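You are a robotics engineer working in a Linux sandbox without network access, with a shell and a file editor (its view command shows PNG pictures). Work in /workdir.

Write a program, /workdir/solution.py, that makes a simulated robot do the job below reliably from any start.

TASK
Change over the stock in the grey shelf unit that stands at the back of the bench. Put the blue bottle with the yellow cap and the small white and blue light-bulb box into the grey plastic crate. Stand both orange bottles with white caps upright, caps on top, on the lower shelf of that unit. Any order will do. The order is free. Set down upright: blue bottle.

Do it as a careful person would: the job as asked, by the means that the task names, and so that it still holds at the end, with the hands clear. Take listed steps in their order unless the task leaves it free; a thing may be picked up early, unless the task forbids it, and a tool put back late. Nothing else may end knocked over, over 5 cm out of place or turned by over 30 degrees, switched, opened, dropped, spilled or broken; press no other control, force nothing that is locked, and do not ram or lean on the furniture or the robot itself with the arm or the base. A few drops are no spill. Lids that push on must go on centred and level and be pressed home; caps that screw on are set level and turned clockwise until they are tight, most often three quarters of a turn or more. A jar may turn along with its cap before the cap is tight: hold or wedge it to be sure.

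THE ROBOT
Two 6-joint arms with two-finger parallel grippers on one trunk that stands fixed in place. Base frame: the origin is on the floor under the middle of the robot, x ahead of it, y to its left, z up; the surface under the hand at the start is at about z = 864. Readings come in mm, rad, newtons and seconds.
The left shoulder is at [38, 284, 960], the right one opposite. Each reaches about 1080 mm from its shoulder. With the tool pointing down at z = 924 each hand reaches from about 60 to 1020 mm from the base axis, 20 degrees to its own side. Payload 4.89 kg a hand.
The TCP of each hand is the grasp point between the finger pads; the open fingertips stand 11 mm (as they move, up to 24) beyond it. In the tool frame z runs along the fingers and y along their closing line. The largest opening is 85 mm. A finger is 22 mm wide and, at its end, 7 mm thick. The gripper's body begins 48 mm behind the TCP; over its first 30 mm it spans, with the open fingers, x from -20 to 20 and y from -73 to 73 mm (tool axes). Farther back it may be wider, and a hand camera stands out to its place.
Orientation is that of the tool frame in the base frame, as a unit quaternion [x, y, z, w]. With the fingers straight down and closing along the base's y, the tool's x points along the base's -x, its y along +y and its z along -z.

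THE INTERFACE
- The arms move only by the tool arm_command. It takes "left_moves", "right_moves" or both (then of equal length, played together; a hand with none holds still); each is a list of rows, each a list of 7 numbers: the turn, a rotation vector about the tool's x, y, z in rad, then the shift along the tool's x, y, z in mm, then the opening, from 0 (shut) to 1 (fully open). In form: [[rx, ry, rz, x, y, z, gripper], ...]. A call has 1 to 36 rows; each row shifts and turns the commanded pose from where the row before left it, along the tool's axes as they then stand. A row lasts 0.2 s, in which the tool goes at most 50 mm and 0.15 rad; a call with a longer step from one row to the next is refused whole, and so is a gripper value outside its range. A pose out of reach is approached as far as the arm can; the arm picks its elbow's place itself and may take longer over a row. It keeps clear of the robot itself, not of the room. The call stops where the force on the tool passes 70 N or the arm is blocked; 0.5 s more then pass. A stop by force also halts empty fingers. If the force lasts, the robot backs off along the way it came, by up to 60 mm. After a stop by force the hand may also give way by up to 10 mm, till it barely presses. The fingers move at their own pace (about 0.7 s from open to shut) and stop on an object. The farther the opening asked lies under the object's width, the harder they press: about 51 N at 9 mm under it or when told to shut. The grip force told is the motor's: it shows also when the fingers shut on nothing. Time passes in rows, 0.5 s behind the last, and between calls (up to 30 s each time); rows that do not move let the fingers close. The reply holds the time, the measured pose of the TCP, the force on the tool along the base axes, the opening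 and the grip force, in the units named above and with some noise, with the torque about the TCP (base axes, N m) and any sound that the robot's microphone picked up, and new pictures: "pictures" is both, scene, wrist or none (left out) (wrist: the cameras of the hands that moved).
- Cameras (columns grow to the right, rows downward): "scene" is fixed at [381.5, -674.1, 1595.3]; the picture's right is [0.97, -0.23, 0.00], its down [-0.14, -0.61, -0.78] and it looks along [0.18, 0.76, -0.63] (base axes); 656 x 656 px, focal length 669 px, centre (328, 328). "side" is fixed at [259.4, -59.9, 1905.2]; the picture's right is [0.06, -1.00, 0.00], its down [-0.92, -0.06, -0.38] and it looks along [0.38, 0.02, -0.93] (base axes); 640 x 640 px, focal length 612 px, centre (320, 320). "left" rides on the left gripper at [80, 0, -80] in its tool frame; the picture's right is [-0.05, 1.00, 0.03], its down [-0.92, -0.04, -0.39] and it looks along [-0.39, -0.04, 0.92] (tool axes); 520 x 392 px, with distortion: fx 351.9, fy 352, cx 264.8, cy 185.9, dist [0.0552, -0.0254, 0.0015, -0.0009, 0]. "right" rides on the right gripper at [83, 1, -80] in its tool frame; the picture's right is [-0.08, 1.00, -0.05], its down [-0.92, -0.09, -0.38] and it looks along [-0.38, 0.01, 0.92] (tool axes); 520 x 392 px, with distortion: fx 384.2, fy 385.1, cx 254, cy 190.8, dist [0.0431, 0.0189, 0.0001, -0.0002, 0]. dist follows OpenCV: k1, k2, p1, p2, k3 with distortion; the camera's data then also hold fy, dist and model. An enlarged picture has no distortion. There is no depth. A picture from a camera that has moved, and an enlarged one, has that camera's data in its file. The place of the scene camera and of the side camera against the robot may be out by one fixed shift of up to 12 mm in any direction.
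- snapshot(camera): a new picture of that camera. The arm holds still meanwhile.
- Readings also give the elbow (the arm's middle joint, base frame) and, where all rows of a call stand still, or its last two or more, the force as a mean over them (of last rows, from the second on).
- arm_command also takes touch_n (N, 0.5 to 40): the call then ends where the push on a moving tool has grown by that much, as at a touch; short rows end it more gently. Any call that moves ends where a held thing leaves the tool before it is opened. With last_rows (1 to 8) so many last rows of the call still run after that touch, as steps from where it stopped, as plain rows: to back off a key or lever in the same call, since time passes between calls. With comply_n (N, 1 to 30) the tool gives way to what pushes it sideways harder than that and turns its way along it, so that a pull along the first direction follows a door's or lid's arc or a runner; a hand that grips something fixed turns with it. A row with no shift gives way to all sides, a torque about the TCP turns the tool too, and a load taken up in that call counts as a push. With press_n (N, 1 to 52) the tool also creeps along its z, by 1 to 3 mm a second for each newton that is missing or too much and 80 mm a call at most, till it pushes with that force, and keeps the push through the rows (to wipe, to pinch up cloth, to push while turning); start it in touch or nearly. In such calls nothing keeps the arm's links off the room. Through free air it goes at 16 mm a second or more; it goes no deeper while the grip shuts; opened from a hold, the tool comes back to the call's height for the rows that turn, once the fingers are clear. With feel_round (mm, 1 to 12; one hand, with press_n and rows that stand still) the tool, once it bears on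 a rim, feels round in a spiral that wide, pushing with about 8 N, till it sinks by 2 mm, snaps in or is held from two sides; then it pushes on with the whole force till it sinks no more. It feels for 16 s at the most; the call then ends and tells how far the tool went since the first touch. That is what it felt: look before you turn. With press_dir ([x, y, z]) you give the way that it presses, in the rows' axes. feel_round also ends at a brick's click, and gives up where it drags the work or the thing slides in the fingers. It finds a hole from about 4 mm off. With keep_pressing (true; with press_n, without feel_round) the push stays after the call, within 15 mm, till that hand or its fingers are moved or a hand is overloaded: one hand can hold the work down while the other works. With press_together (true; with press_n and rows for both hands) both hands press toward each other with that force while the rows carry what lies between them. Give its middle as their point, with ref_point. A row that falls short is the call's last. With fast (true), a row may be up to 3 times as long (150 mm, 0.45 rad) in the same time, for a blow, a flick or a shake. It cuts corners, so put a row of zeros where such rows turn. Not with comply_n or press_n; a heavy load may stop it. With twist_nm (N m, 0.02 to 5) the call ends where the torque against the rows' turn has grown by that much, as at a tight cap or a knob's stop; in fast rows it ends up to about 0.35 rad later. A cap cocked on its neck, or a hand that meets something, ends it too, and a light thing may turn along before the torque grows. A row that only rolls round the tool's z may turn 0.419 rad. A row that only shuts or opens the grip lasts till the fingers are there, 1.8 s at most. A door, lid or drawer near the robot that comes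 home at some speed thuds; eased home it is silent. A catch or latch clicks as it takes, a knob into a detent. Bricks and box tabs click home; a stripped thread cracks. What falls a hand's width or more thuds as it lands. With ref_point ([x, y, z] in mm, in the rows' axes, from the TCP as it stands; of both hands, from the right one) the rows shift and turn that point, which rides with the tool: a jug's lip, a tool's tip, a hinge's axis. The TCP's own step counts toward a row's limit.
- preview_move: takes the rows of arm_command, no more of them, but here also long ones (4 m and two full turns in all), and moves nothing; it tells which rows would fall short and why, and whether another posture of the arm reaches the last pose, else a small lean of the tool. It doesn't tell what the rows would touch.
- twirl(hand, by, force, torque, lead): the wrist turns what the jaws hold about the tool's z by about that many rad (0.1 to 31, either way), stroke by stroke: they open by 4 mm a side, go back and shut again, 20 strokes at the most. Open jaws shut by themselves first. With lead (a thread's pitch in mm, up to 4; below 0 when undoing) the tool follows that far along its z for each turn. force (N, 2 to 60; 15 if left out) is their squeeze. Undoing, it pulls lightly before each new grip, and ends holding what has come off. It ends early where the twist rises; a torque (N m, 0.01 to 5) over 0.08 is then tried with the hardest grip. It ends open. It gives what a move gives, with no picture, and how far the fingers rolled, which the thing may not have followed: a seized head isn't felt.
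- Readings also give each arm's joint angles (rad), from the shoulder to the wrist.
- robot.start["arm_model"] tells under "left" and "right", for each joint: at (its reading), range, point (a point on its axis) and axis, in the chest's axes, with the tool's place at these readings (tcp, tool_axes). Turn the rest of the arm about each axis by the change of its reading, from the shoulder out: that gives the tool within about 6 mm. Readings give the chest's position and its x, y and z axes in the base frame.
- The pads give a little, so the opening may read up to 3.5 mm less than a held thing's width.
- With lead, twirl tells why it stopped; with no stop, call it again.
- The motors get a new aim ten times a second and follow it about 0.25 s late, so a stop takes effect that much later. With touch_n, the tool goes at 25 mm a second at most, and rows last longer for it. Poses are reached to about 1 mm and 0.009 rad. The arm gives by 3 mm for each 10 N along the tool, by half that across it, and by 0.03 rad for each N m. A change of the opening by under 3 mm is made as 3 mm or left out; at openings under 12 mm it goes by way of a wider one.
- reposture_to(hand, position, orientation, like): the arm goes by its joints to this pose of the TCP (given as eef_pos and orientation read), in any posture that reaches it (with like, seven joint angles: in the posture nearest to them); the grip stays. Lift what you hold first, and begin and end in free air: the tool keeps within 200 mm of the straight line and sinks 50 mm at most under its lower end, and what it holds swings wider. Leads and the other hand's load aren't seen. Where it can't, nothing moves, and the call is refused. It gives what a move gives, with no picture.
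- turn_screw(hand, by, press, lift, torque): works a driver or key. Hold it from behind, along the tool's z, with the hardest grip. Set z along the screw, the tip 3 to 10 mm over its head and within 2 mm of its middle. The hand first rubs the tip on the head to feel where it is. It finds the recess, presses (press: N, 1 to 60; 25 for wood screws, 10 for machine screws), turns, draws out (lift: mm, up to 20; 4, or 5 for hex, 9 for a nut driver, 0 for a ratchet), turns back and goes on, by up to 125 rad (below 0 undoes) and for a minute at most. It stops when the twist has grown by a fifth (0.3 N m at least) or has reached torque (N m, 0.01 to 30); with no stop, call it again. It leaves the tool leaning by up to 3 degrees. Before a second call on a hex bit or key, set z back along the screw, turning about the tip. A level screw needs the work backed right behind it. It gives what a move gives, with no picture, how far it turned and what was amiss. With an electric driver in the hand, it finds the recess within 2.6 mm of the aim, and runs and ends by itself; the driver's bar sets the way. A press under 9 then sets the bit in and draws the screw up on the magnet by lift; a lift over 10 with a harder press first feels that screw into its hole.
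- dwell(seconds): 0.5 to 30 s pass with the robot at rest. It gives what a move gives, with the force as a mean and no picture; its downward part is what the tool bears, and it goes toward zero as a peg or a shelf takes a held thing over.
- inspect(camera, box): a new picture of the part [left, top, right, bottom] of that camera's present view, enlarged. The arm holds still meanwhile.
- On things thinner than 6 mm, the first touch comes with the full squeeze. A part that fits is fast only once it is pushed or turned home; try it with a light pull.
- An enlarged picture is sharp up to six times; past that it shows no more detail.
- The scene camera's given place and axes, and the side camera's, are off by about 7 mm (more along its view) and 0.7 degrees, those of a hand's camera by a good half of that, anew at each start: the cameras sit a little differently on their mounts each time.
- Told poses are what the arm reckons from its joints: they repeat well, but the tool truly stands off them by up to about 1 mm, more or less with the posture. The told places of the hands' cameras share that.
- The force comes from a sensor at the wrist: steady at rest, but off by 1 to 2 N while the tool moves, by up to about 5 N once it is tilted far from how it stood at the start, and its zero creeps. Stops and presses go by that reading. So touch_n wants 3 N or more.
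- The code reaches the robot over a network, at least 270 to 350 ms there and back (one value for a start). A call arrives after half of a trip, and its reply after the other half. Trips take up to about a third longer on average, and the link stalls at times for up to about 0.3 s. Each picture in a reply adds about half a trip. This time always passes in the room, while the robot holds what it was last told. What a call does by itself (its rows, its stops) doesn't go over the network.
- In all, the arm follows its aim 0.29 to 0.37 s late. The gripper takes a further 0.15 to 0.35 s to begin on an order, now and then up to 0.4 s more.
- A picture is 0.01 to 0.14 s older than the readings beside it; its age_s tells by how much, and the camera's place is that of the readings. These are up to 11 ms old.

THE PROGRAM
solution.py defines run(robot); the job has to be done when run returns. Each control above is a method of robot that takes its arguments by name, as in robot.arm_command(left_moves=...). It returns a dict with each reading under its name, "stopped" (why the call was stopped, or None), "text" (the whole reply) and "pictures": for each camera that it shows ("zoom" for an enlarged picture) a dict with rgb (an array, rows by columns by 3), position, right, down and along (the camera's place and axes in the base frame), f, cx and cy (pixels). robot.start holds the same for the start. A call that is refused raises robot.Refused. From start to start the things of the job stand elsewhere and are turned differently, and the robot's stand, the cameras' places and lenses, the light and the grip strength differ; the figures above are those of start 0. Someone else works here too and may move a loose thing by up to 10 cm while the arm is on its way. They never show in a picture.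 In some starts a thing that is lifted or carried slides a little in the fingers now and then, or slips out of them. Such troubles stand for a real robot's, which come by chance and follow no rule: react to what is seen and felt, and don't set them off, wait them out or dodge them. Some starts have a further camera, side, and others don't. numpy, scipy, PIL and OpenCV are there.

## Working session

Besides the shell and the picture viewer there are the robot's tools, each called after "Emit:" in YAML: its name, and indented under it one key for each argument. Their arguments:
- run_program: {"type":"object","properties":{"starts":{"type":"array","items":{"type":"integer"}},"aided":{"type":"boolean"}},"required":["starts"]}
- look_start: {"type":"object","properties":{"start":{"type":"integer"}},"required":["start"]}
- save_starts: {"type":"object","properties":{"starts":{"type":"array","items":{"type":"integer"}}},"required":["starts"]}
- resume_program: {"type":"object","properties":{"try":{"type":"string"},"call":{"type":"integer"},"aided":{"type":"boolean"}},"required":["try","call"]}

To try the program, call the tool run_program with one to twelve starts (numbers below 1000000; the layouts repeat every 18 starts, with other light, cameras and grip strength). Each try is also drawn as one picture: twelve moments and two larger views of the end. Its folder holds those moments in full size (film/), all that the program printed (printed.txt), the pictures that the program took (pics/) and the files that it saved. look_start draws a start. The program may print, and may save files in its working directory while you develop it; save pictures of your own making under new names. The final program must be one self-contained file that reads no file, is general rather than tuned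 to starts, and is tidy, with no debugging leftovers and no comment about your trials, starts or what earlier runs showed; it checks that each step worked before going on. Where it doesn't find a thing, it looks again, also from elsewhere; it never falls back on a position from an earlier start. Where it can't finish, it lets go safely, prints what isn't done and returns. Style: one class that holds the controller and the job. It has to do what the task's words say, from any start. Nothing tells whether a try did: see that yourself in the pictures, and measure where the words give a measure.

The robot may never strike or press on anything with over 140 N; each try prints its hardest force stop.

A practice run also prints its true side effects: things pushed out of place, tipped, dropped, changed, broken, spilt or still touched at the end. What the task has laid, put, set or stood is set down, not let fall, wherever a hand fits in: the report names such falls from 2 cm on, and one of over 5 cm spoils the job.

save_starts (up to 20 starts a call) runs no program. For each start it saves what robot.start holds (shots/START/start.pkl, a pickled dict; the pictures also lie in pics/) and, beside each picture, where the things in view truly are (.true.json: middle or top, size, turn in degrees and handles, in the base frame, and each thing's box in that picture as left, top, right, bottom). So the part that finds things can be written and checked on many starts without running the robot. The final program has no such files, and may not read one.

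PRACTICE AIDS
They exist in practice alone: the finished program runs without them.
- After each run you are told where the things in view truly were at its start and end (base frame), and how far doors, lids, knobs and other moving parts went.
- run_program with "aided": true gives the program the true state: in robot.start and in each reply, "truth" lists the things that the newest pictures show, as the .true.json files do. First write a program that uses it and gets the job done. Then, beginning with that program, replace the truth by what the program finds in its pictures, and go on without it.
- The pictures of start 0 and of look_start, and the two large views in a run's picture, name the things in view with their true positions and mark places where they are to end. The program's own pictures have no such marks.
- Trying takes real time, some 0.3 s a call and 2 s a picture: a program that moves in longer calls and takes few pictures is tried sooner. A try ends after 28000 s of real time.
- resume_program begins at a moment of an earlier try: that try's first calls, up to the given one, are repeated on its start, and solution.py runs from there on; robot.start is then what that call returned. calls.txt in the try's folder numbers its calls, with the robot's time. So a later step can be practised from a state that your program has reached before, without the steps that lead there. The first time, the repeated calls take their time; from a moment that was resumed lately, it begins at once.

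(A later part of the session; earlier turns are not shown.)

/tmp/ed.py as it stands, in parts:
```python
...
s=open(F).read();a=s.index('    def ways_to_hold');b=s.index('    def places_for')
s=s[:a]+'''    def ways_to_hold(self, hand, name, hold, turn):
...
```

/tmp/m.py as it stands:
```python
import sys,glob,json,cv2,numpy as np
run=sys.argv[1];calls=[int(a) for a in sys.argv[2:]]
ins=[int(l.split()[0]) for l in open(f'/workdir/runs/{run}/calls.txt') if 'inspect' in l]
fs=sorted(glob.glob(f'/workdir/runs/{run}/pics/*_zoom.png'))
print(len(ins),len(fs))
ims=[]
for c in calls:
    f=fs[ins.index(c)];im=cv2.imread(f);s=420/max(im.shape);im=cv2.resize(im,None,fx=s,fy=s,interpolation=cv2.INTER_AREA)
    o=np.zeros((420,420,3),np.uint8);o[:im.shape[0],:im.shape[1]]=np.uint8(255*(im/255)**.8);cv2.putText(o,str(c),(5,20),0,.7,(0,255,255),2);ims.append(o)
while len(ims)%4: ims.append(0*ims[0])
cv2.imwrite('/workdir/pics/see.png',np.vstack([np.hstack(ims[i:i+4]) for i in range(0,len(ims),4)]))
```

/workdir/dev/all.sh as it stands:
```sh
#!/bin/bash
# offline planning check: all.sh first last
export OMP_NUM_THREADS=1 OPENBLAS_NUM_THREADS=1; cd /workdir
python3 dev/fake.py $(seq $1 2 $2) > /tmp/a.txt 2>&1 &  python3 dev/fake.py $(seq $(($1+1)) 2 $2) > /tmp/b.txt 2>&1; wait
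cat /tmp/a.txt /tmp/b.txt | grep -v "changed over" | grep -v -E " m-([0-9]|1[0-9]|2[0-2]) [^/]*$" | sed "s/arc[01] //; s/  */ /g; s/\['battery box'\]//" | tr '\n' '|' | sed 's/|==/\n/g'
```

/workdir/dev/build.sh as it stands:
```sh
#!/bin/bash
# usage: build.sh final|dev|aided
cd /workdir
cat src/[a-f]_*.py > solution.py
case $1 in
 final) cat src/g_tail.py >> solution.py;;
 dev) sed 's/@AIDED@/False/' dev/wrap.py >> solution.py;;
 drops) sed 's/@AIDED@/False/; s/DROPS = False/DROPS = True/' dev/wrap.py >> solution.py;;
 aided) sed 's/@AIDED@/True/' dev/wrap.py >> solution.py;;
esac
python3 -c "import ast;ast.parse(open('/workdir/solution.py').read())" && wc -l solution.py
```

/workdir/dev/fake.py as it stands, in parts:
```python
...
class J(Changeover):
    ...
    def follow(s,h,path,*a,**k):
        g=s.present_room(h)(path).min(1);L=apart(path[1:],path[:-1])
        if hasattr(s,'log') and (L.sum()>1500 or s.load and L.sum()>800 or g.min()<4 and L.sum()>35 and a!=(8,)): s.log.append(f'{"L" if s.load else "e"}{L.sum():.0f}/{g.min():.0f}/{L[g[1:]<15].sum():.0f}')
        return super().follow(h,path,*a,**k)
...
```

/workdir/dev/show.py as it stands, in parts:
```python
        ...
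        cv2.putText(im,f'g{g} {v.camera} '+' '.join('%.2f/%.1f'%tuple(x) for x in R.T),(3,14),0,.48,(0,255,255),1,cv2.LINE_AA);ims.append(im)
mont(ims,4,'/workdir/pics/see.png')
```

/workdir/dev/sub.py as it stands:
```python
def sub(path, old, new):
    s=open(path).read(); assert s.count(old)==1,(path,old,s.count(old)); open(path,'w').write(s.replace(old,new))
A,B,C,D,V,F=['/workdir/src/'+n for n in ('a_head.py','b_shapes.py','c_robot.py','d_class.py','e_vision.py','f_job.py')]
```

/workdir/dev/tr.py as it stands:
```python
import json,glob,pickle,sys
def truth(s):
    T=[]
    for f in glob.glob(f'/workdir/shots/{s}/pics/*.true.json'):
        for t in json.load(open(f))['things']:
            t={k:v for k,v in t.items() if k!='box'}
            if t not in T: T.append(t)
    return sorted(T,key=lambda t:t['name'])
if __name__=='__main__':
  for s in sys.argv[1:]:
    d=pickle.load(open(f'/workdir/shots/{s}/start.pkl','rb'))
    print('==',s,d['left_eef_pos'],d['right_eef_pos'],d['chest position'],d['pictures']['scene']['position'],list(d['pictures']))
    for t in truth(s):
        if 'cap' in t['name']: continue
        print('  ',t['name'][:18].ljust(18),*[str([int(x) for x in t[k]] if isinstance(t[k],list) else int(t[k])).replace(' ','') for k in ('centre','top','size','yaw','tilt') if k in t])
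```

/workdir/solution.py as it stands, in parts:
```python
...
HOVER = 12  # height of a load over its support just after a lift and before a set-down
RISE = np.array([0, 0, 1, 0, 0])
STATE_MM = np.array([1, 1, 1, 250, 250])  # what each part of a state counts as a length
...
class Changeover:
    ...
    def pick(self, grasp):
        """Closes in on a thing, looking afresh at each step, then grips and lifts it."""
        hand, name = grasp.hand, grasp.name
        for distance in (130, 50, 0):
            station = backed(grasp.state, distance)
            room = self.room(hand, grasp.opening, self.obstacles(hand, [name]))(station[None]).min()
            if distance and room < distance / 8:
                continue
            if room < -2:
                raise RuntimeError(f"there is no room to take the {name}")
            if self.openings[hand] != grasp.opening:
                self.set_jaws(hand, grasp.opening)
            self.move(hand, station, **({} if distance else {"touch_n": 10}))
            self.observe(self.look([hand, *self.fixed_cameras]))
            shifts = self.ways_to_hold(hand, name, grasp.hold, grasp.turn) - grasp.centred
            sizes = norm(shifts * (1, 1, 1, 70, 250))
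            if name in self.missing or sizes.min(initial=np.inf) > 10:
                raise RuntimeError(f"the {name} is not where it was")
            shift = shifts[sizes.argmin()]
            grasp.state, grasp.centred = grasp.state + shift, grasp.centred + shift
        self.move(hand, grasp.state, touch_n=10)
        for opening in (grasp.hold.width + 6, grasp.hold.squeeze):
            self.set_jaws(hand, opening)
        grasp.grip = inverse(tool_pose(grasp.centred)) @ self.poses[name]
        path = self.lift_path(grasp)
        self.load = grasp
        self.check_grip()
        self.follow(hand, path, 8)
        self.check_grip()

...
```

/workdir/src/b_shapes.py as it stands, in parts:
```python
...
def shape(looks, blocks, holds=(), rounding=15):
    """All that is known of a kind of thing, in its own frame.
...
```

```bash
cd /workdir; for s in 927 928 5054 5082; do echo == $s; sed -n 78,135p runs/040_start$s/calls.txt | awk '{printf "%s%s ", $1,substr($4,1,1)}'; echo; done
cmp solution.py runs/040_start5082/solution.py && echo same-as-tested; grep -n -i -E "open\(|pickle|truth|imwrite|savez|debug|start [0-9]|TODO" solution.py; grep -n "print(" solution.py; grep -c "^class " solution.py; awk 'length>120' solution.py | wc -l; python3 -m pyflakes solution.py 2>&1 | head
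```

```text
== 927
78a 79i 80i 81i 82a 83i 84i 85i 86i 87a 88a 89i 90i 91i 92a 93i 94i 95i 96a 97a 98i 99i 100i 101i 102a 103a 104i 105i 106i 107a 108i 109i 110i 111a 112i 113i 114i 115a 116a 117a 118a 119i 120i 121i 122i 123a 124i 125i 126i 127i 128a 129i 130i 131i 132i 133a 134a 135a 
== 928
78i 79a 80i 81i 82i 83a 84i 85i 86i 87i 88a 89a 90i 91i 92i 93a 94i 95i 96i 97a 98a 99i 100i 101i 102i 103a 104a 105i 106i 107i 108a 109i 110i 111i 112a 113i 114i 115i 116a 117a 118a 119a 120i 121i 122i 123i 124a 125i 126i 127i 128i 129a 130i 131i 132i 133i 134a 135a 
== 5054
78a 79i 80i 81i 82a 83i 84i 85i 86i 87a 88a 89a 90i 91i 92i 93a 94i 95i 96i 97a 98a 99i 100i 101i 102i 103a 104a 105i 106i 107i 108a 109i 110i 111i 112a 113i 114i 115i 116a 117a 118a 119a 120i 121i 122i 123i 124a 125i 126i 127i 128i 129a 130i 131i 132i 133i 134a 135a 
== 5082
78i 79a 80i 81i 82i 83a 84i 85i 86i 87i 88a 89a 90i 91i 92i 93a 94i 95i 96i 97a 98a 99i 100i 101i 102i 103a 104i 105i 106i 107a 108i 109i 110i 111a 112i 113i 114i 115a 116a 117a 118a 119i 120i 121i 122i 123a 124i 125i 126i 127i 128a 129a 130a 131a 132a 133i 134i 135i 
same-as-tested
1355:            print(f"{step.__name__}: {trouble}")
1369:        print("Not done: " + ", ".join(self.to_do()) if self.to_do() else "The stock is changed over.")
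1
0
python3.13: No module named pyflakes
```

```bash
cd /workdir; python3 /tmp/m.py 040_start927 83 89 90 93 && cp pics/see.png /tmp/s1.png; python3 /tmp/m.py 040_start928 84 90 94 95 && cp pics/see.png /tmp/s2.png; python3 /tmp/m.py 040_start5054 84 90 94 95 && cp pics/see.png /tmp/s3.png; python3 /tmp/m.py 040_start5082 84 90 94 95 && cp pics/see.png /tmp/s4.png; python3 -c "
import cv2,numpy as np
cv2.imwrite('/workdir/pics/moved.png',cv2.resize(np.vstack([cv2.imread(f'/tmp/s{i}.png') for i in (1,2,3,4)]),None,fx=.85,fy=.85,interpolation=cv2.INTER_AREA))"
```

```text
154 154
154 154
154 154
150 150
```

View /workdir/pics/moved.png

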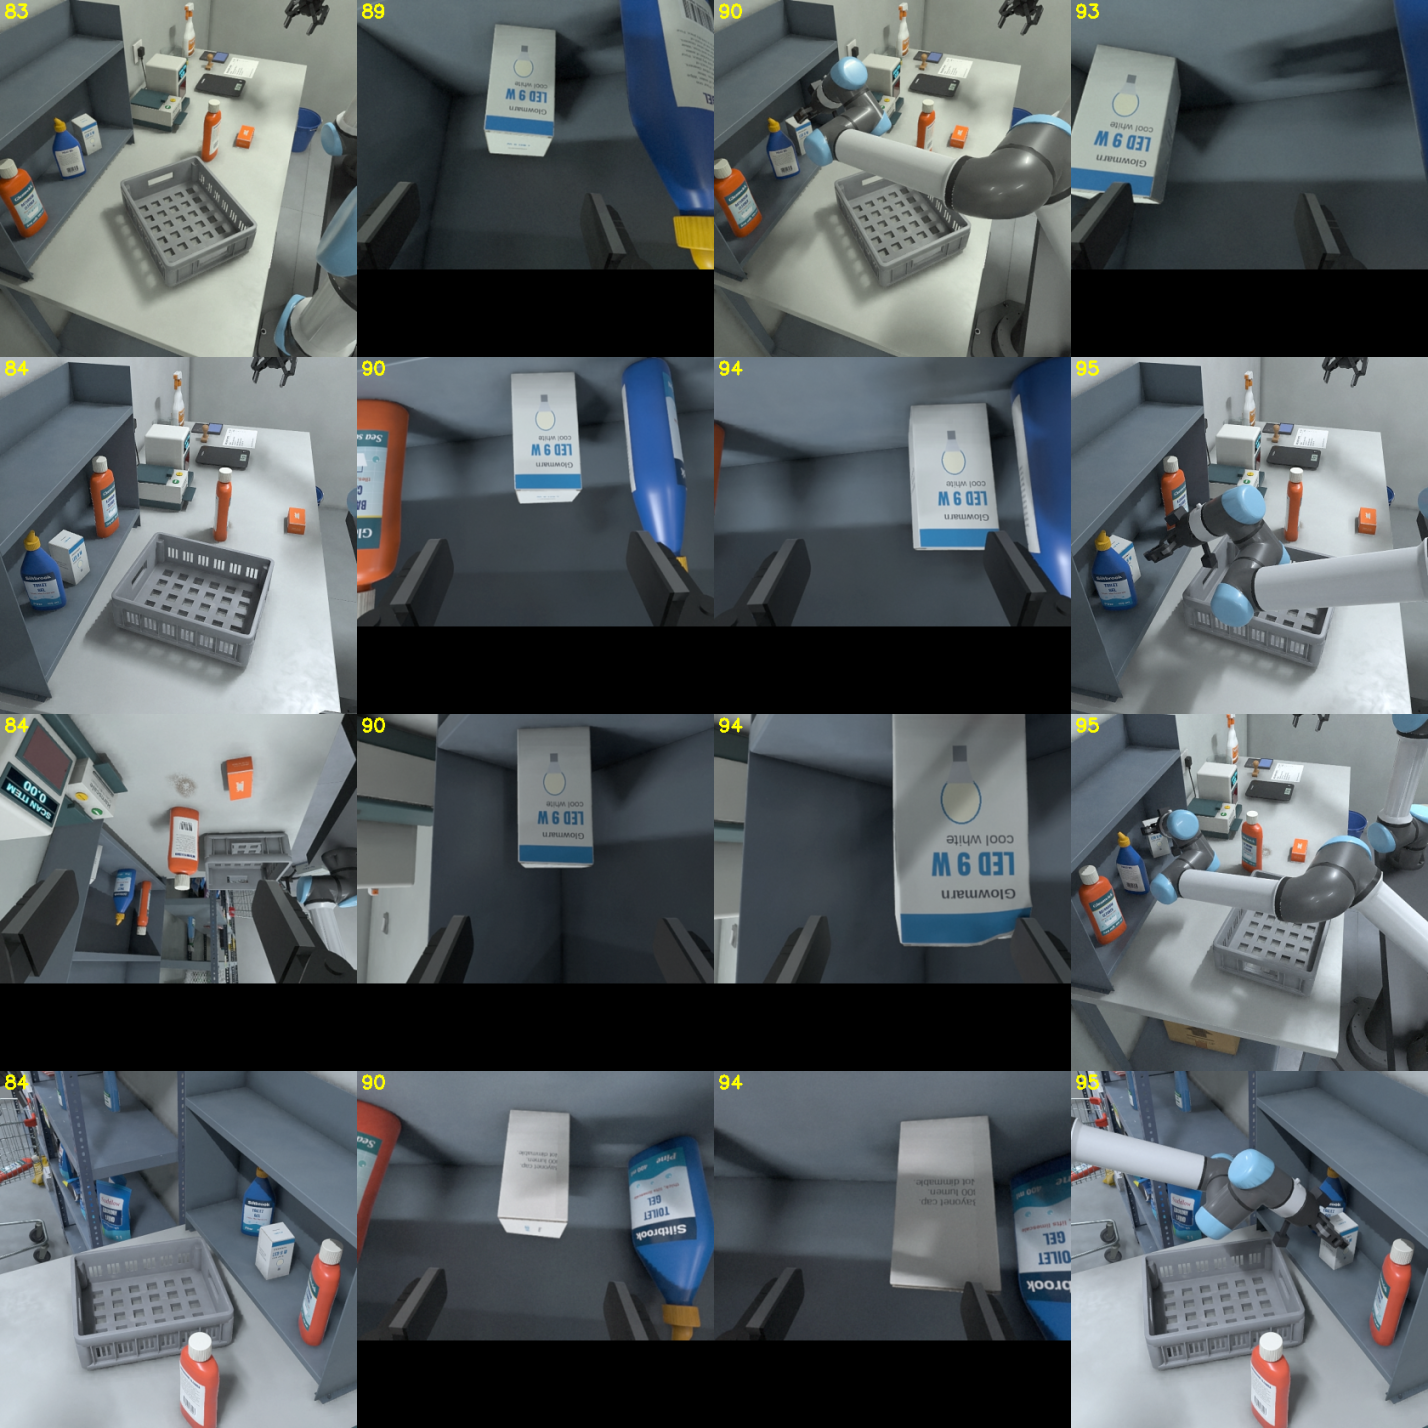

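View /workdir/runs/040_start5030/film.png

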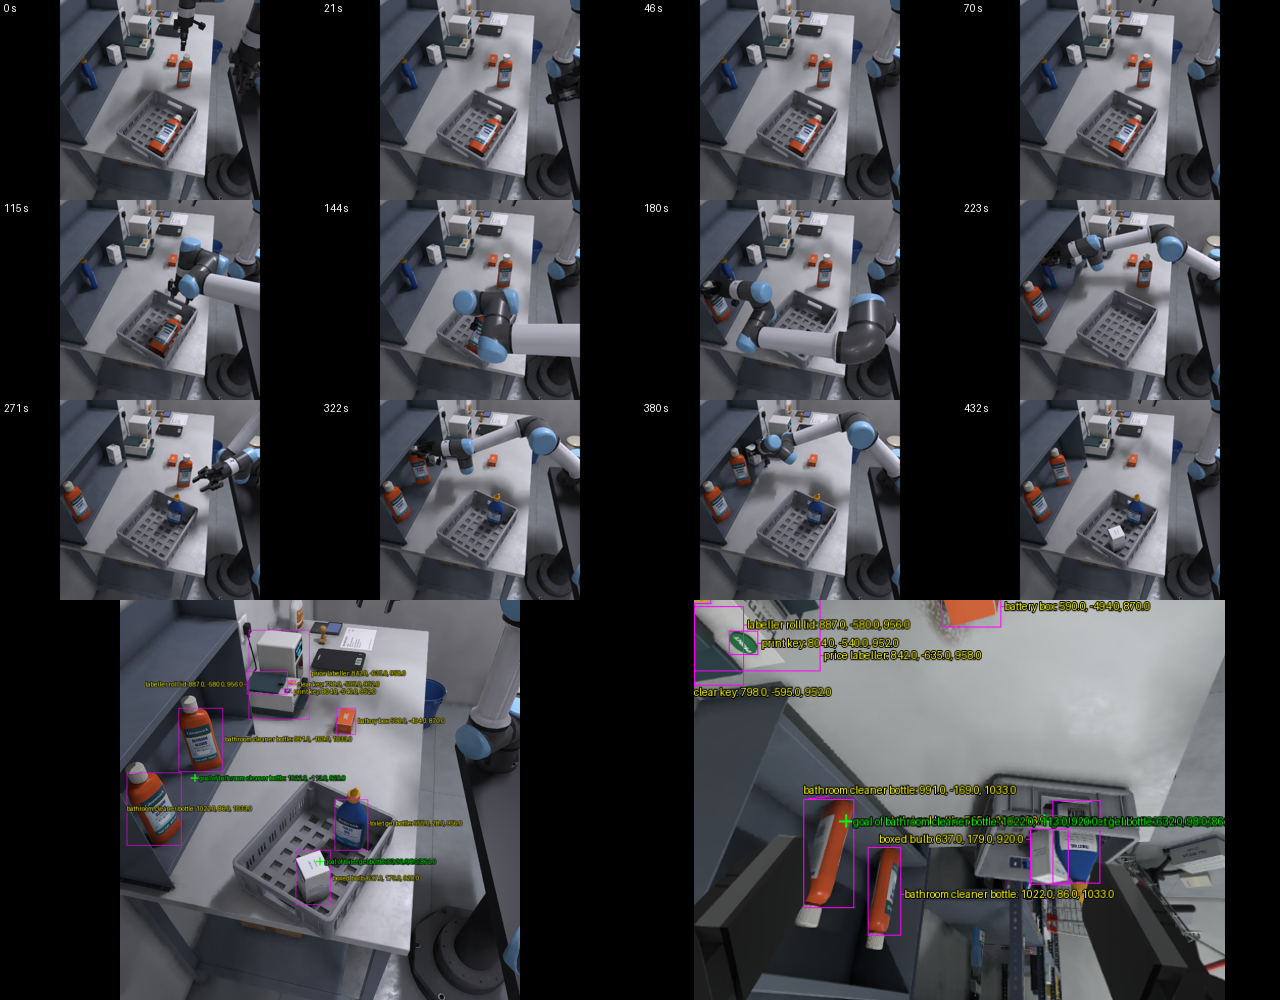

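```bash
cd /workdir; cat > /tmp/big.py <<'E'
import sys,glob,json,cv2,numpy as np
run=sys.argv[1];calls=[int(a) for a in sys.argv[2:]]
ins=[int(l.split()[0]) for l in open(f'/workdir/runs/{run}/calls.txt') if 'inspect' in l]
fs=sorted(glob.glob(f'/workdir/runs/{run}/pics/*_zoom.png'))
ims=[]
for c in calls:
    f=fs[ins.index(c)];im=cv2.imread(f);print(c,f,im.shape);s=560/max(im.shape);im=cv2.resize(im,None,fx=s,fy=s,interpolation=cv2.INTER_AREA)
    o=np.zeros((430,560,3),np.uint8);im=im[:430];o[:im.shape[0],:im.shape[1]]=np.uint8(255*(im/255)**.7);cv2.putText(o,str(c),(5,20),0,.7,(0,255,255),2);ims.append(o)
while len(ims)%3: ims.append(0*ims[0])
cv2.imwrite('/workdir/pics/see.png',np.vstack([np.hstack(ims[i:i+3]) for i in range(0,len(ims),3)]))
E
python3 /tmp/big.py 040_start5054 90 94 105 109 113 122; sed -n 86,120p runs/040_start5054/calls.txt | tr '\n' '|'
```

```text
90 /workdir/runs/040_start5054/pics/113_zoom.png (392, 520, 3)
94 /workdir/runs/040_start5054/pics/117_zoom.png (392, 520, 3)
105 /workdir/runs/040_start5054/pics/130_zoom.png (392, 520, 3)
109 /workdir/runs/040_start5054/pics/134_zoom.png (392, 520, 3)
113 /workdir/runs/040_start5054/pics/139_zoom.png (392, 520, 3)
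122 /workdir/runs/040_start5054/pics/148_zoom.png (392, 520, 3)
86 208.3 s inspect|87 213.3 s arm_command|88 218.1 s arm_command|89 222.1 s arm_command|90 222.4 s inspect|91 223.0 s inspect|92 223.7 s inspect|93 227.1 s arm_command|94 227.4 s inspect|95 228.0 s inspect|96 228.7 s inspect|97 235.9 s arm_command|98 242.8 s arm_command|99 243.1 s inspect|100 243.8 s inspect|101 244.4 s inspect|102 245.0 s inspect|103 252.2 s arm_command|104 256.2 s arm_command|105 256.6 s inspect|106 257.2 s inspect|107 257.8 s inspect|108 261.2 s arm_command|109 261.6 s inspect|110 262.2 s inspect|111 262.9 s inspect|112 267.2 s arm_command|113 267.6 s inspect|114 268.2 s inspect|115 268.9 s inspect|116 271.3 s arm_command|117 273.3 s arm_command|118 275.3 s arm_command|119 276.7 s arm_command|120 277.1 s inspect|
```

View /workdir/pics/see.png

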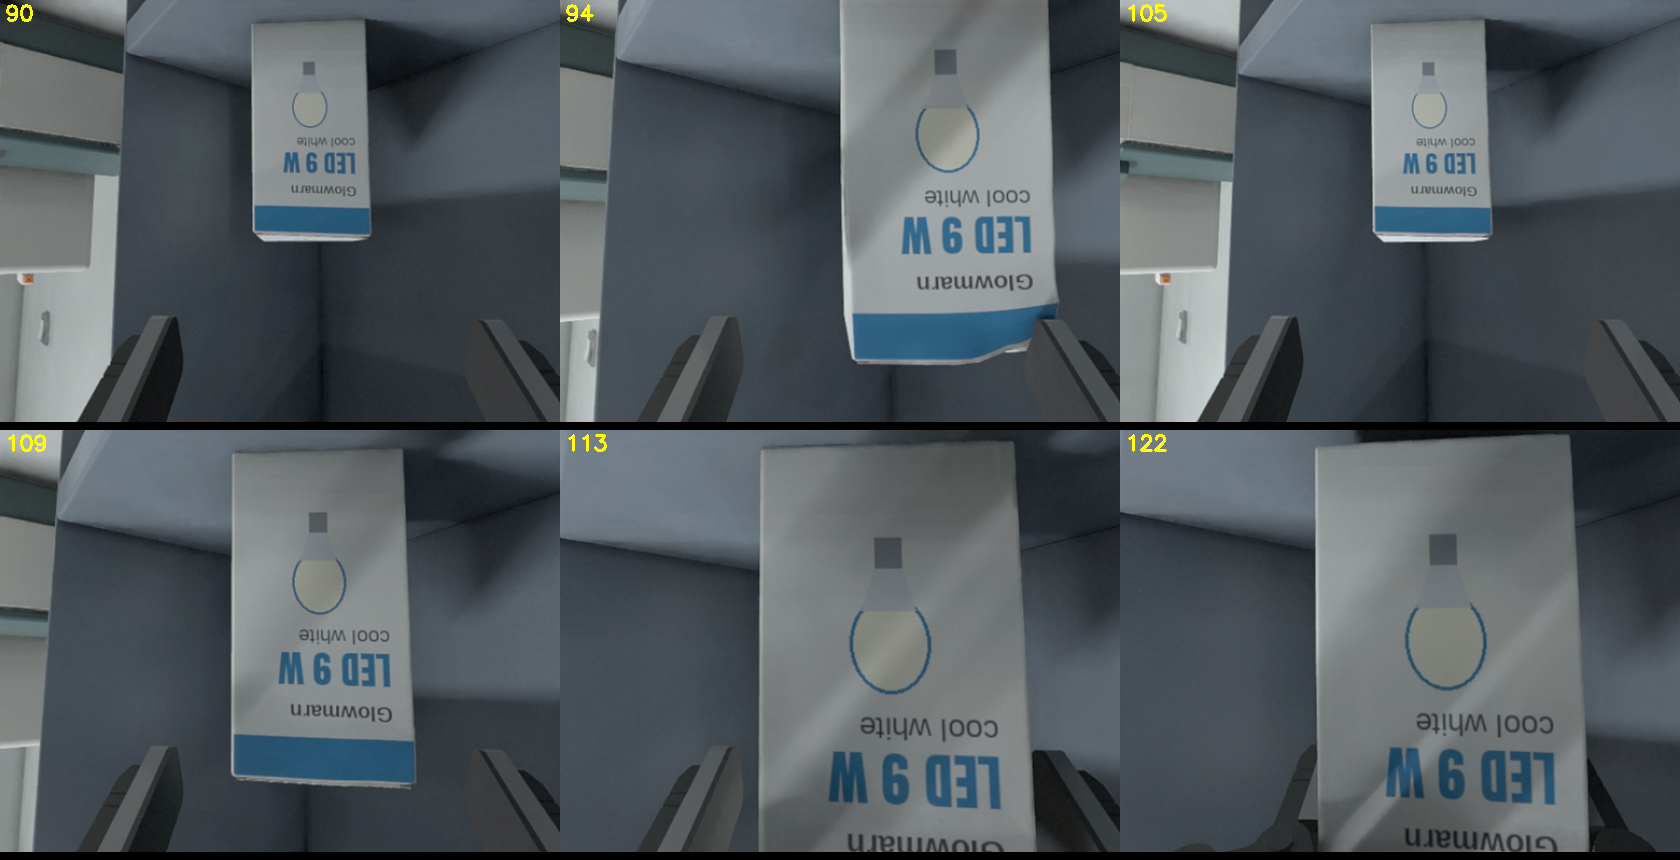

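```bash
cd /workdir; python3 - <<'E'
exec(open('/workdir/dev/sub.py').read())
sub(F,'''"""Closes in on a thing, looking afresh at each step, then grips and lifts it."""''','''"""Closes in on a thing, feeling its way and looking afresh at each step, then grips and lifts it."""''')
sub(F,"for distance in (130, 50, 0):","for distance in APPROACH:")
sub(F,'''**({} if distance else {"touch_n": 10}))''','''**({} if distance == APPROACH[0] else {"touch_n": 10}))''')
sub(A,"RISE = np.array","APPROACH = (130, 90, 50, 0)  # distances from a grasp at which the hand stops to look\nRISE = np.array")
E
dev/build.sh final; diff solution.py old/final_v3.py; cat dev/fake.py
```

```text
1374 solution.py
24d23
< APPROACH = (130, 90, 50, 0)  # distances from a grasp at which the hand stops to look
1194c1193
<         """Closes in on a thing, feeling its way and looking afresh at each step, then grips and lifts it."""
---
>         """Closes in on a thing, looking afresh at each step, then grips and lifts it."""
1196c1195
<         for distance in APPROACH:
---
>         for distance in (130, 50, 0):
1205c1204
<             self.move(hand, station, **({} if distance == APPROACH[0] else {"touch_n": 10}))
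---
>             self.move(hand, station, **({} if distance else {"touch_n": 10}))
import sys,pickle,time;sys.path.insert(0,'/workdir/dev')
from tr import truth
exec(compile(''.join(open(f'/workdir/src/{f}.py').read() for f in ('a_head','b_shapes','c_robot','d_class','f_job')),'all','exec'))
np.set_printoptions(suppress=True,precision=1,linewidth=170)
lp=lambda *a:level_pose(np.array([*a[:3],a[3]*DEG]))
def layout(s):
    P=layout1(s);Q=layout1(s+18)
    c=[k for k in SHAPES if k in P and k in Q][0]
    for k in Q: P.setdefault(k,P[c]@inverse(Q[c])@Q[k])
    L=lp(0,-52,35,-90)@make_pose(turn=(-np.pi/2,0,0))@make_pose((0,0,-113))
    if CRATE not in P: P[CRATE]=P[CLEANERS[1]]@inverse(L)
    P.setdefault(CLEANERS[1],P[CRATE]@L)
    return P
def layout1(s):
    P={}
    for t in truth(s):
        n=t['name']
        if 'yaw' not in t:
            if 'bulb' not in n: continue
            c=np.array(t['corners']);c=c[c[:,2]<c[:,2].mean()];d=c[1:]-c[0];t=dict(t,yaw=heading_of(d[norm(d).argmin()])/DEG,tilt=0,size=[60,60,115])
        if n=='lower display shelf': P[SHELF]=lp(*(np.array(t['top'])-70*UP),t['yaw']+90)
        elif 'centre' in t and 'cap' not in n and n[:4] in('bath','batt','boxe','grey','toil'):
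            k={'bathroom cleaner bottle':CLEANERS[t['tilt']>45],'battery box':BATTERIES,'boxed bulb':BULB,'grey tote':CRATE,'toilet gel bottle':GEL}[n]
            P[k]=lp(*t['centre'],t['yaw'])@make_pose(turn=(-t['tilt']*DEG,0,0))@make_pose((0,0,-t['size'][2]/2))
    return P
def rand_layout(seed):
    r=np.random.default_rng(seed);U=r.uniform
    sh=inverse(lp(U(-1030,-860),U(-195,-10),-U(850,868),U(-7,7)))
    while True:
        P={SHELF:sh,CRATE:sh@lp(U(-470,-297),U(-142,162),0,U(-180,180)),GEL:sh@lp(U(-49,55),U(-28,241),70,U(-180,180)),BULB:sh@lp(U(-43,40),U(-267,22),70,U(-180,180)),
         CLEANERS[0]:sh@lp(U(-600,-320),U(-643,-64),0,U(-180,180)),BATTERIES:sh@lp(U(-580,-305),U(-610,-320),0,U(-180,180))}
        ok=norm(P[GEL][:2,3]-P[BULB][:2,3])>100
        for n in P:
            if n==SHELF: continue
            pts=placed(P[n],SHAPES[n].outline[:,:3]);pts[:,2]=P[n][2,3]+(60 if n==CRATE else 30)
            if distance_to([s for m in P if m!=n for s in solids_of(P[m],SHAPES[m].blocks)],pts).min()<(4 if n in(GEL,BULB) else 20): ok=False
        if ok: break
    P[CLEANERS[1]]=P[CRATE]@lp(0,-52,35,-90)@make_pose(turn=(-np.pi/2,0,0))@make_pose((0,0,-113))
    return P
import os;VERB=os.environ.get('V')
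class Fake:
    class Refused(Exception): pass
    def __init__(s,n):
        s.start=pickle.load(open(f'/workdir/shots/{n}/start.pkl','rb'));s.r=dict(s.start);s.t=0;s.touch=False
    def arm_command(s,touch_n=None,**k):
        (key,rows),=k.items();h=key[:-6];r=s.r=dict(s.r);r['stopped']=None;assert 1<=len(rows)<=36
        T=make_pose(r[h+'_eef_pos'],Rotation.from_quat(r[h+'_orientation']).as_rotvec());J=s.job
        for row in rows:
            assert norm(np.array(row[:3]))<=.15 and norm(np.array(row[3:6]))<=50,row
            T=T@make_pose(row[3:6],row[:3]);s.t+=.2
            if J.load and touch_n:
                c=placed(T@J.load.grip,SHAPES[J.load.name].corners)
                if distance_to(J.obstacles(h,[J.load.name]),c).min()<=0: r['stopped']='touch';s.touch=True;break
        if not J.load: s.touch=False
        r[h+'_eef_pos']=T[:3,3];r[h+'_orientation']=Rotation.from_matrix(T[:3,:3]).as_quat();s.t+=.8
        w=rows[-1][6]*85;r[h+'_grip_width']=w or J.cur.hold.width;r[h+'_grip_force']=7;r[h+'_ft_force']=[0,0,5.*s.touch]
        return r
sd=lambda s:np.r_[s[:3],s[3:]/DEG].round().astype(int)
class J(Changeover):
    def look(s,c): return []
    def observe(s,v): pass
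    def take_stock(s): pass
    def locate(s,n,v,**k): s.poses.setdefault(n,s.P[n]);s.missing.discard(n)
    def settled(s,n,p): return p
    def calibrate(s,v): s.surveyed=True;s.poses=s.P;s.missing-=set(s.P)
    def viewpoint(s,h,t,*a):
        v=super().viewpoint(h,t,*a)
        if v is None or VERB: print('   view',h,np.array(a)/(DEG,DEG,1),v is not None and (sd(v),round(norm(v[:3]-t))))
        return v
    def transfer(s,g):
        s.cur=g;s.log=[];print(f'  {g.name[:6]:6} {g.hand[0]} z{g.hold.point[2]:.0f} {sd(g.state)[3:]} m{g.merit:.0f} {sd(g.state-g.centred)[:4] if (g.state!=g.centred).any() else ""} t{g.turn/DEG:.0f} arc{abs(s.lift_path(g)[-1,4]-g.state[4])/DEG:.0f}',end=' ')
        try: super().transfer(g)
        finally: print(' '.join(s.log))
    def set_down(s,*a):
        super().set_down(*a);n=s.load.name
        s.log.append(f'-> {sd(s.state(s.load.hand))[3:]} {placed(inverse(s.poses[SHELF if n in CLEANERS else CRATE]),s.poses[n][:3,3]).round().astype(int)}')
    def follow(s,h,path,*a,**k):
        g=s.present_room(h)(path).min(1);L=apart(path[1:],path[:-1])
        if hasattr(s,'log') and (L.sum()>1500 or s.load and L.sum()>800 or g.min()<4 and L.sum()>35 and a!=(8,)): s.log.append(f'{"L" if s.load else "e"}{L.sum():.0f}/{g.min():.0f}/{L[g[1:]<15].sum():.0f}')
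        return super().follow(h,path,*a,**k)
if __name__=='__main__':
  for n in map(int,sys.argv[1:]):
    F=Fake(n if n<100 else n%12);j=F.job=J(F);j.P=layout(n) if n<100 else rand_layout(n);t=time.time();print('==',n,[k for k in SHAPES if k not in j.P] or '')
    j.run();print(f'   cpu {time.time()-t:.0f} robot {F.t:.0f}')
```

```bash
cd /workdir; python3 - <<'E'
exec(open('/workdir/dev/sub.py').read())
sub('/workdir/dev/fake.py',"        return super().follow(h,path,*a,**k)","        if k.get('touch_n')==10 and L.sum()>100: s.log.append(f'GUARD{L.sum():.0f}/')\n        return super().follow(h,path,*a,**k)")
E
dev/all.sh 0 17 >/dev/null; cat /tmp/a.txt /tmp/b.txt | grep -E "==|GUARD|Not done|pick|transfer" | tr '\n' '|' | sed 's/|==/\n/g'
```

```text
== 0 
 2 
 4 |  first  l z215 [-15   0] m-9  t0 arc0 GUARD829/ -> [0 0] [  -5 -200   68]
 6 ['battery box']
 8 |  first  r z215 [-15   8] m-9  t0 arc0 GUARD584/ -> [0 8] [-25 -60  68]
 10 
 12 ['battery box']
 14 
 16 ['battery box']
 1 
 3 ['battery box']
 5 
 7 |  light- l z85 [36 38] m-11 [-5  6  0  0] t0 arc0 GUARD843/ e50/4/50 -> [30 38] [-75  35  10]
 9 
 11 ['battery box']
 13 ['battery box']
 15 
 17 |
```

Emit:
run_program:
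  starts: [5054,5082]

```text
start 5054: the program ran to its end; ended at 999 s after 417 calls; force stops 0; side effects: bulb box on the floor; bath cleaner was dropped, not set down; bulb box was dropped, not set down; picture: runs/041_start5054/film.png
truly, at the start (base frame, mm): bathroom cleaner bottle middle [446.0, 175.0, 898.0], turned 172.0 degrees; lower display shelf top [967.0, 122.0, 934.0], turned -90.0 degrees; boxed bulb middle [968.0, -110.0, 991.0], turned -138.0 degrees; tote top [498.0, 168.0, 876.0], turned -98.0 degrees; toilet gel bottle middle [955.0, 122.0, 1028.0], turned 3.0 degrees; bathroom cleaner bottle middle [645.0, -144.0, 977.0], turned 151.0 degrees; bathroom cleaner cap middle [645.0, -144.0, 1078.0], turned 151.0 degrees; bathroom cleaner cap middle [432.0, 75.0, 898.0], turned 172.0 degrees; grey tote middle [498.0, 168.0, 919.0], turned -98.0 degrees; battery box middle [484.0, -268.0, 884.0], turned -90.0 degrees
truly, at the end (base frame, mm): bathroom cleaner bottle middle [452.0, 199.0, 898.0], turned 152.0 degrees; lower display shelf top [967.0, 122.0, 934.0], turned -90.0 degrees; boxed bulb middle [115.0, 653.0, 61.0]; tote top [497.0, 168.0, 876.0], turned -98.0 degrees; toilet gel bottle middle [553.0, 58.0, 970.0], turned -57.0 degrees; bathroom cleaner bottle middle [942.0, 103.0, 1047.0], turned 150.0 degrees; kitchen scale middle [680.0, -735.0, 873.0], turned -90.0 degrees; clear key middle [797.0, -381.0, 966.0], slid to -0.0 (shut 0.0, open 2.0)
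truly, parts that move: kitchen scale tare button slides from 0 (shut) to 2 (open) mm: -0 at the start, -0 to -0 on the way, -0 at the end; print key slides from 0 (shut) to 2 (open) mm: -0 at the start, -0 to -0 on the way, -0 at the end; clear key slides from 0 (shut) to 2 (open) mm: -0 at the start, -0 to -0 on the way, -0 at the end; labeller roll lid turns from 0 (shut) to 105 (open) degrees: -0 at the start, -0 to -0 on the way, -0 at the end; left bench drawer slides from 0 (shut) to 330 (open) mm: 0 at the start, 0 to 0 on the way, 0 at the end; order carton front flap turns from -90 (shut) to 60 (open) degrees: 6 at the start, 6 to 6 on the way, 6 at the end
pick: the second orange bottle is not in the hand
Not done: second orange bottle, light-bulb box

start 5082: the program ran to its end; ended at 458 s after 246 calls; force stops 0; side effects: none; picture: runs/041_start5082/film.png
truly, at the start (base frame, mm): bathroom cleaner bottle middle [601.0, 37.0, 888.0], turned -101.0 degrees; lower display shelf top [908.0, 50.0, 923.0], turned -90.0 degrees; boxed bulb middle [915.0, 44.0, 981.0], turned -5.0 degrees; tote top [611.0, 88.0, 865.0], turned -11.0 degrees; toilet gel bottle middle [957.0, 190.0, 1017.0], turned -37.0 degrees; bathroom cleaner bottle middle [604.0, -198.0, 966.0], turned 104.0 degrees; bathroom cleaner cap middle [604.0, -198.0, 1068.0], turned 104.0 degrees; grey tote middle [611.0, 88.0, 908.0], turned -11.0 degrees
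truly, at the end (base frame, mm): bathroom cleaner bottle middle [888.0, -151.0, 1036.0], turned -115.0 degrees; lower display shelf top [908.0, 50.0, 923.0], turned -90.0 degrees; boxed bulb middle [685.0, 73.0, 923.0]; tote top [611.0, 88.0, 865.0], turned -11.0 degrees; toilet gel bottle middle [508.0, 74.0, 959.0], turned -81.0 degrees; bathroom cleaner bottle middle [883.0, 69.0, 1036.0], turned 118.0 degrees; clear key middle [746.0, -456.0, 955.0], slid to -0.0 (shut 0.0, open 2.0); print key middle [746.0, -401.0, 955.0], slid to -0.0 (shut 0.0, open 2.0); battery box middle [432.0, -432.0, 873.0], turned -90.0 degrees; hand soap box middle [732.0, 814.0, 1338.0], turned -76.0 degrees; price labeller middle [795.0, -491.0, 961.0], turned -90.0 degrees; hand soap box middle [691.0, 866.0, 1338.0], turned -90.0 degrees; labeller roll lid middle [833.0, -431.0, 959.0], turned to -0.0 degrees (shut 0.0, open 105.0); white basket middle [727.0, 867.0, 1348.0], turned -91.0 degrees
truly, parts that move: clear key slides from 0 (shut) to 2 (open) mm: -0 at the start, -0 to -0 on the way, -0 at the end; print key slides from 0 (shut) to 2 (open) mm: -0 at the start, -0 to -0 on the way, -0 at the end; labeller roll lid turns from 0 (shut) to 105 (open) degrees: -0 at the start, -0 to -0 on the way, -0 at the end
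The stock is changed over.
```

View /workdir/runs/041_start5054/film.png

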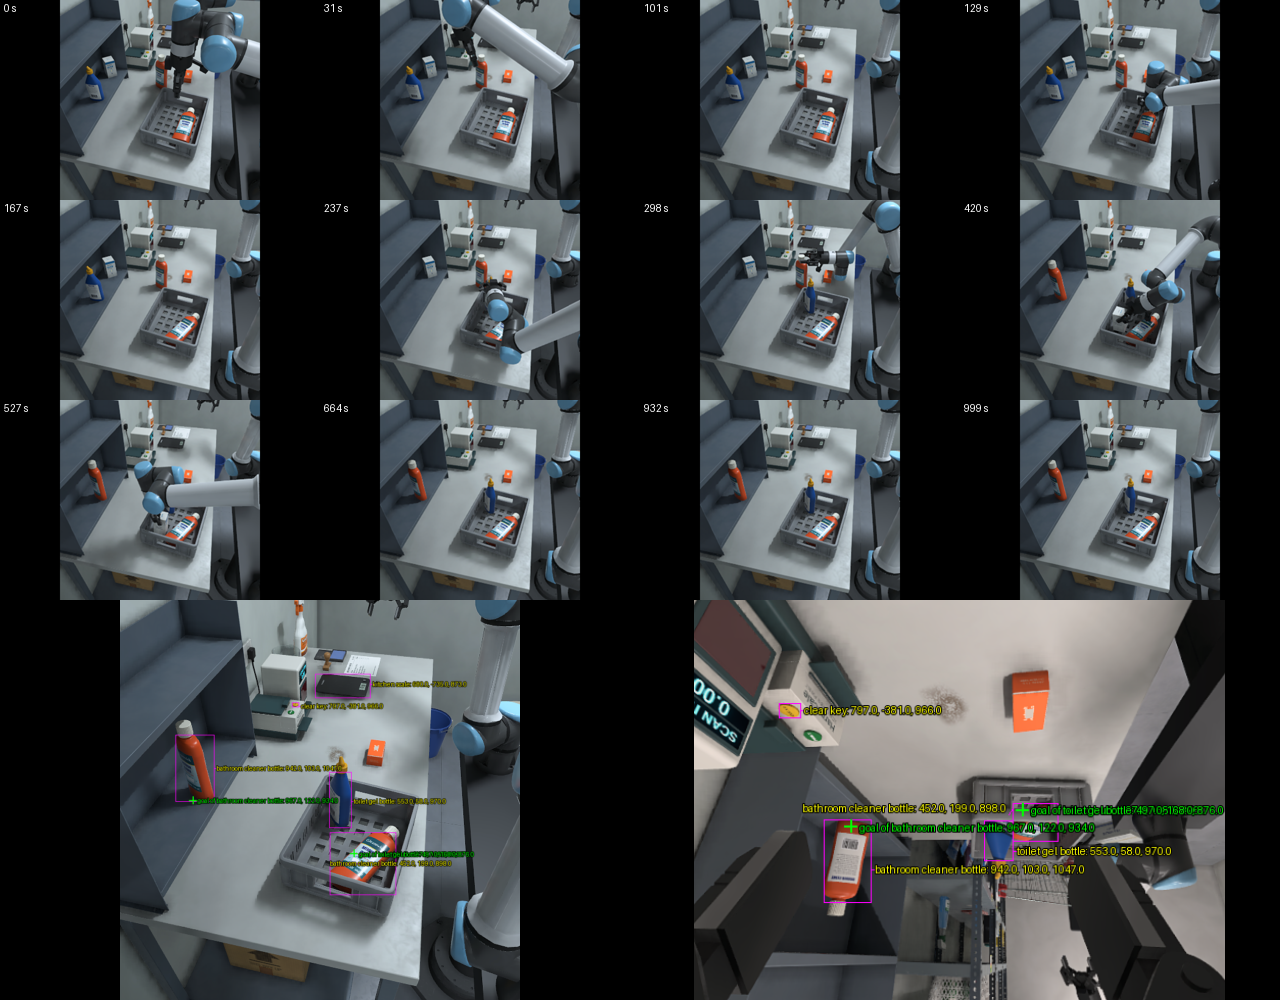

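```bash
cd /workdir; awk '{printf "%s%s", $1,substr($4,1,1); if (substr($4,1,1)=="a") printf "@%d",$2; printf " "}' runs/041_start5054/calls.txt | cut -c1-2600
```

```text
1a@5 2a@10 3i 4i 5i 6i 7a@22 8i 9a@26 10i 11a@31 12i 13a@35 14i 15a@38 16i 17a@43 18a@47 19i 20a@52 21i 22a@56 23i 24a@60 25i 26a@63 27i 28a@69 29i 30i 31i 32i 33i 34i 35a@108 36a@113 37i 38i 39i 40a@118 41i 42i 43i 44a@123 45i 46i 47i 48a@128 49i 50i 51i 52a@132 53a@134 54a@136 55a@142 56a@149 57a@153 58a@155 59a@157 60a@158 61a@160 62a@163 63a@167 64i 65i 66i 67i 68a@177 69a@184 70i 71i 72i 73a@191 74i 75i 76i 77a@197 78i 79i 80i 81a@203 82i 83i 84i 85a@207 86a@209 87a@211 88a@213 89i 90i 91i 92i 93a@224 94i 95i 96i 97i 98a@231 99i 100i 101i 102i 103a@237 104a@240 105a@242 106a@244 107a@246 108a@248 109a@250 110i 111i 112i 113a@254 114i 115i 116i 117a@263 118i 119i 120i 121i 122a@274 123a@281 124i 125i 126i 127a@286 128i 129i 130i 131a@292 132i 133i 134i 135a@297 136i 137i 138i 139a@301 140a@304 141a@306 142a@307 143i 144i 145i 146i 147a@316 148i 149i 150i 151i 152a@324 153i 154i 155i 156i 157a@330 158a@333 159a@335 160a@338 161a@340 162a@342 163a@344 164i 165i 166i 167a@348 168i 169i 170i 171a@357 172i 173i 174i 175i 176a@365 177a@372 178i 179i 180i 181a@378 182i 183i 184i 185a@382 186i 187i 188i 189a@387 190i 191i 192i 193a@392 194a@394 195a@396 196a@398 197i 198i 199i 200i 201a@408 202i 203i 204i 205i 206a@414 207i 208i 209i 210i 211a@419 212a@423 213a@425 214a@427 215a@429 216i 217i 218i 219a@439 220i 221i 222i 223a@449 224i 225i 226i 227i 228a@456 229a@463 230i 231i 232i 233a@468 234i 235i 236i 237a@473 238i 239i 240i 241a@478 242i 243i 244i 245a@483 246a@485 247a@488 248a@489 249i 250i 251i 252i 253a@493 254a@495 255a@497 256i 257i 258i 259i 260a@502 261a@505 262a@507 263a@509 264a@511 265i 266i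 267i 268a@516 269a@518 270a@520 271i 272i 273i 274a@525 275a@527 276a@529 277i 278i 279i 280a@533 281a@536 282i 283i 284i 285a@548 286i 287i 288i 289i 290a@562 291i 292a@567 293i 294a@573 295a@592 296i 297a@596 298i 299a@600 300i 301a@604 302i 303a@607 304i 305a@612 306a@616 307i 308a@621 309i 310a@625 311i 312a@629 313i 314a@632 315i 316a@638 317i 318i 319i 320i 321i 322i 323a@678 324i 325a@683 326i 327a@689 328a@709 329i 330a@713 331i 332a@717 333i 334a@721 335i 336a@724 337i 338a@730 339a@734 340i 341a@738 342i 343a@742 344i 345a@746 346i 347a@749 348i 349a@755 350i 351i 352i 353i 354i 355i 356a@800 357i 358a@805 359i 360a@812 361a@833 362i 363a@837 364i 365a@841 366i 367a@845 368i 369a@848 370i 371a@855 372a@859 373i 374a@863 375i 376a@867 377i 378a@871 379i 380a@874 381i 382a@880 383i 384i 385i 386i 387i 388i 389a@920 390i 391a@925 392i 393a@931 394a@951 395i 396a@955 397i 398a@959 399i 400a@963 401i 402a@966 403i 404a@972 405a@976 406i 407a@980 408i
```

```bash
cd /workdir; python3 /tmp/m.py 041_start5054 49 50 64 67 216 217 242 251 258 265 266 271 277 278 282 283
```

```text
242 242
```

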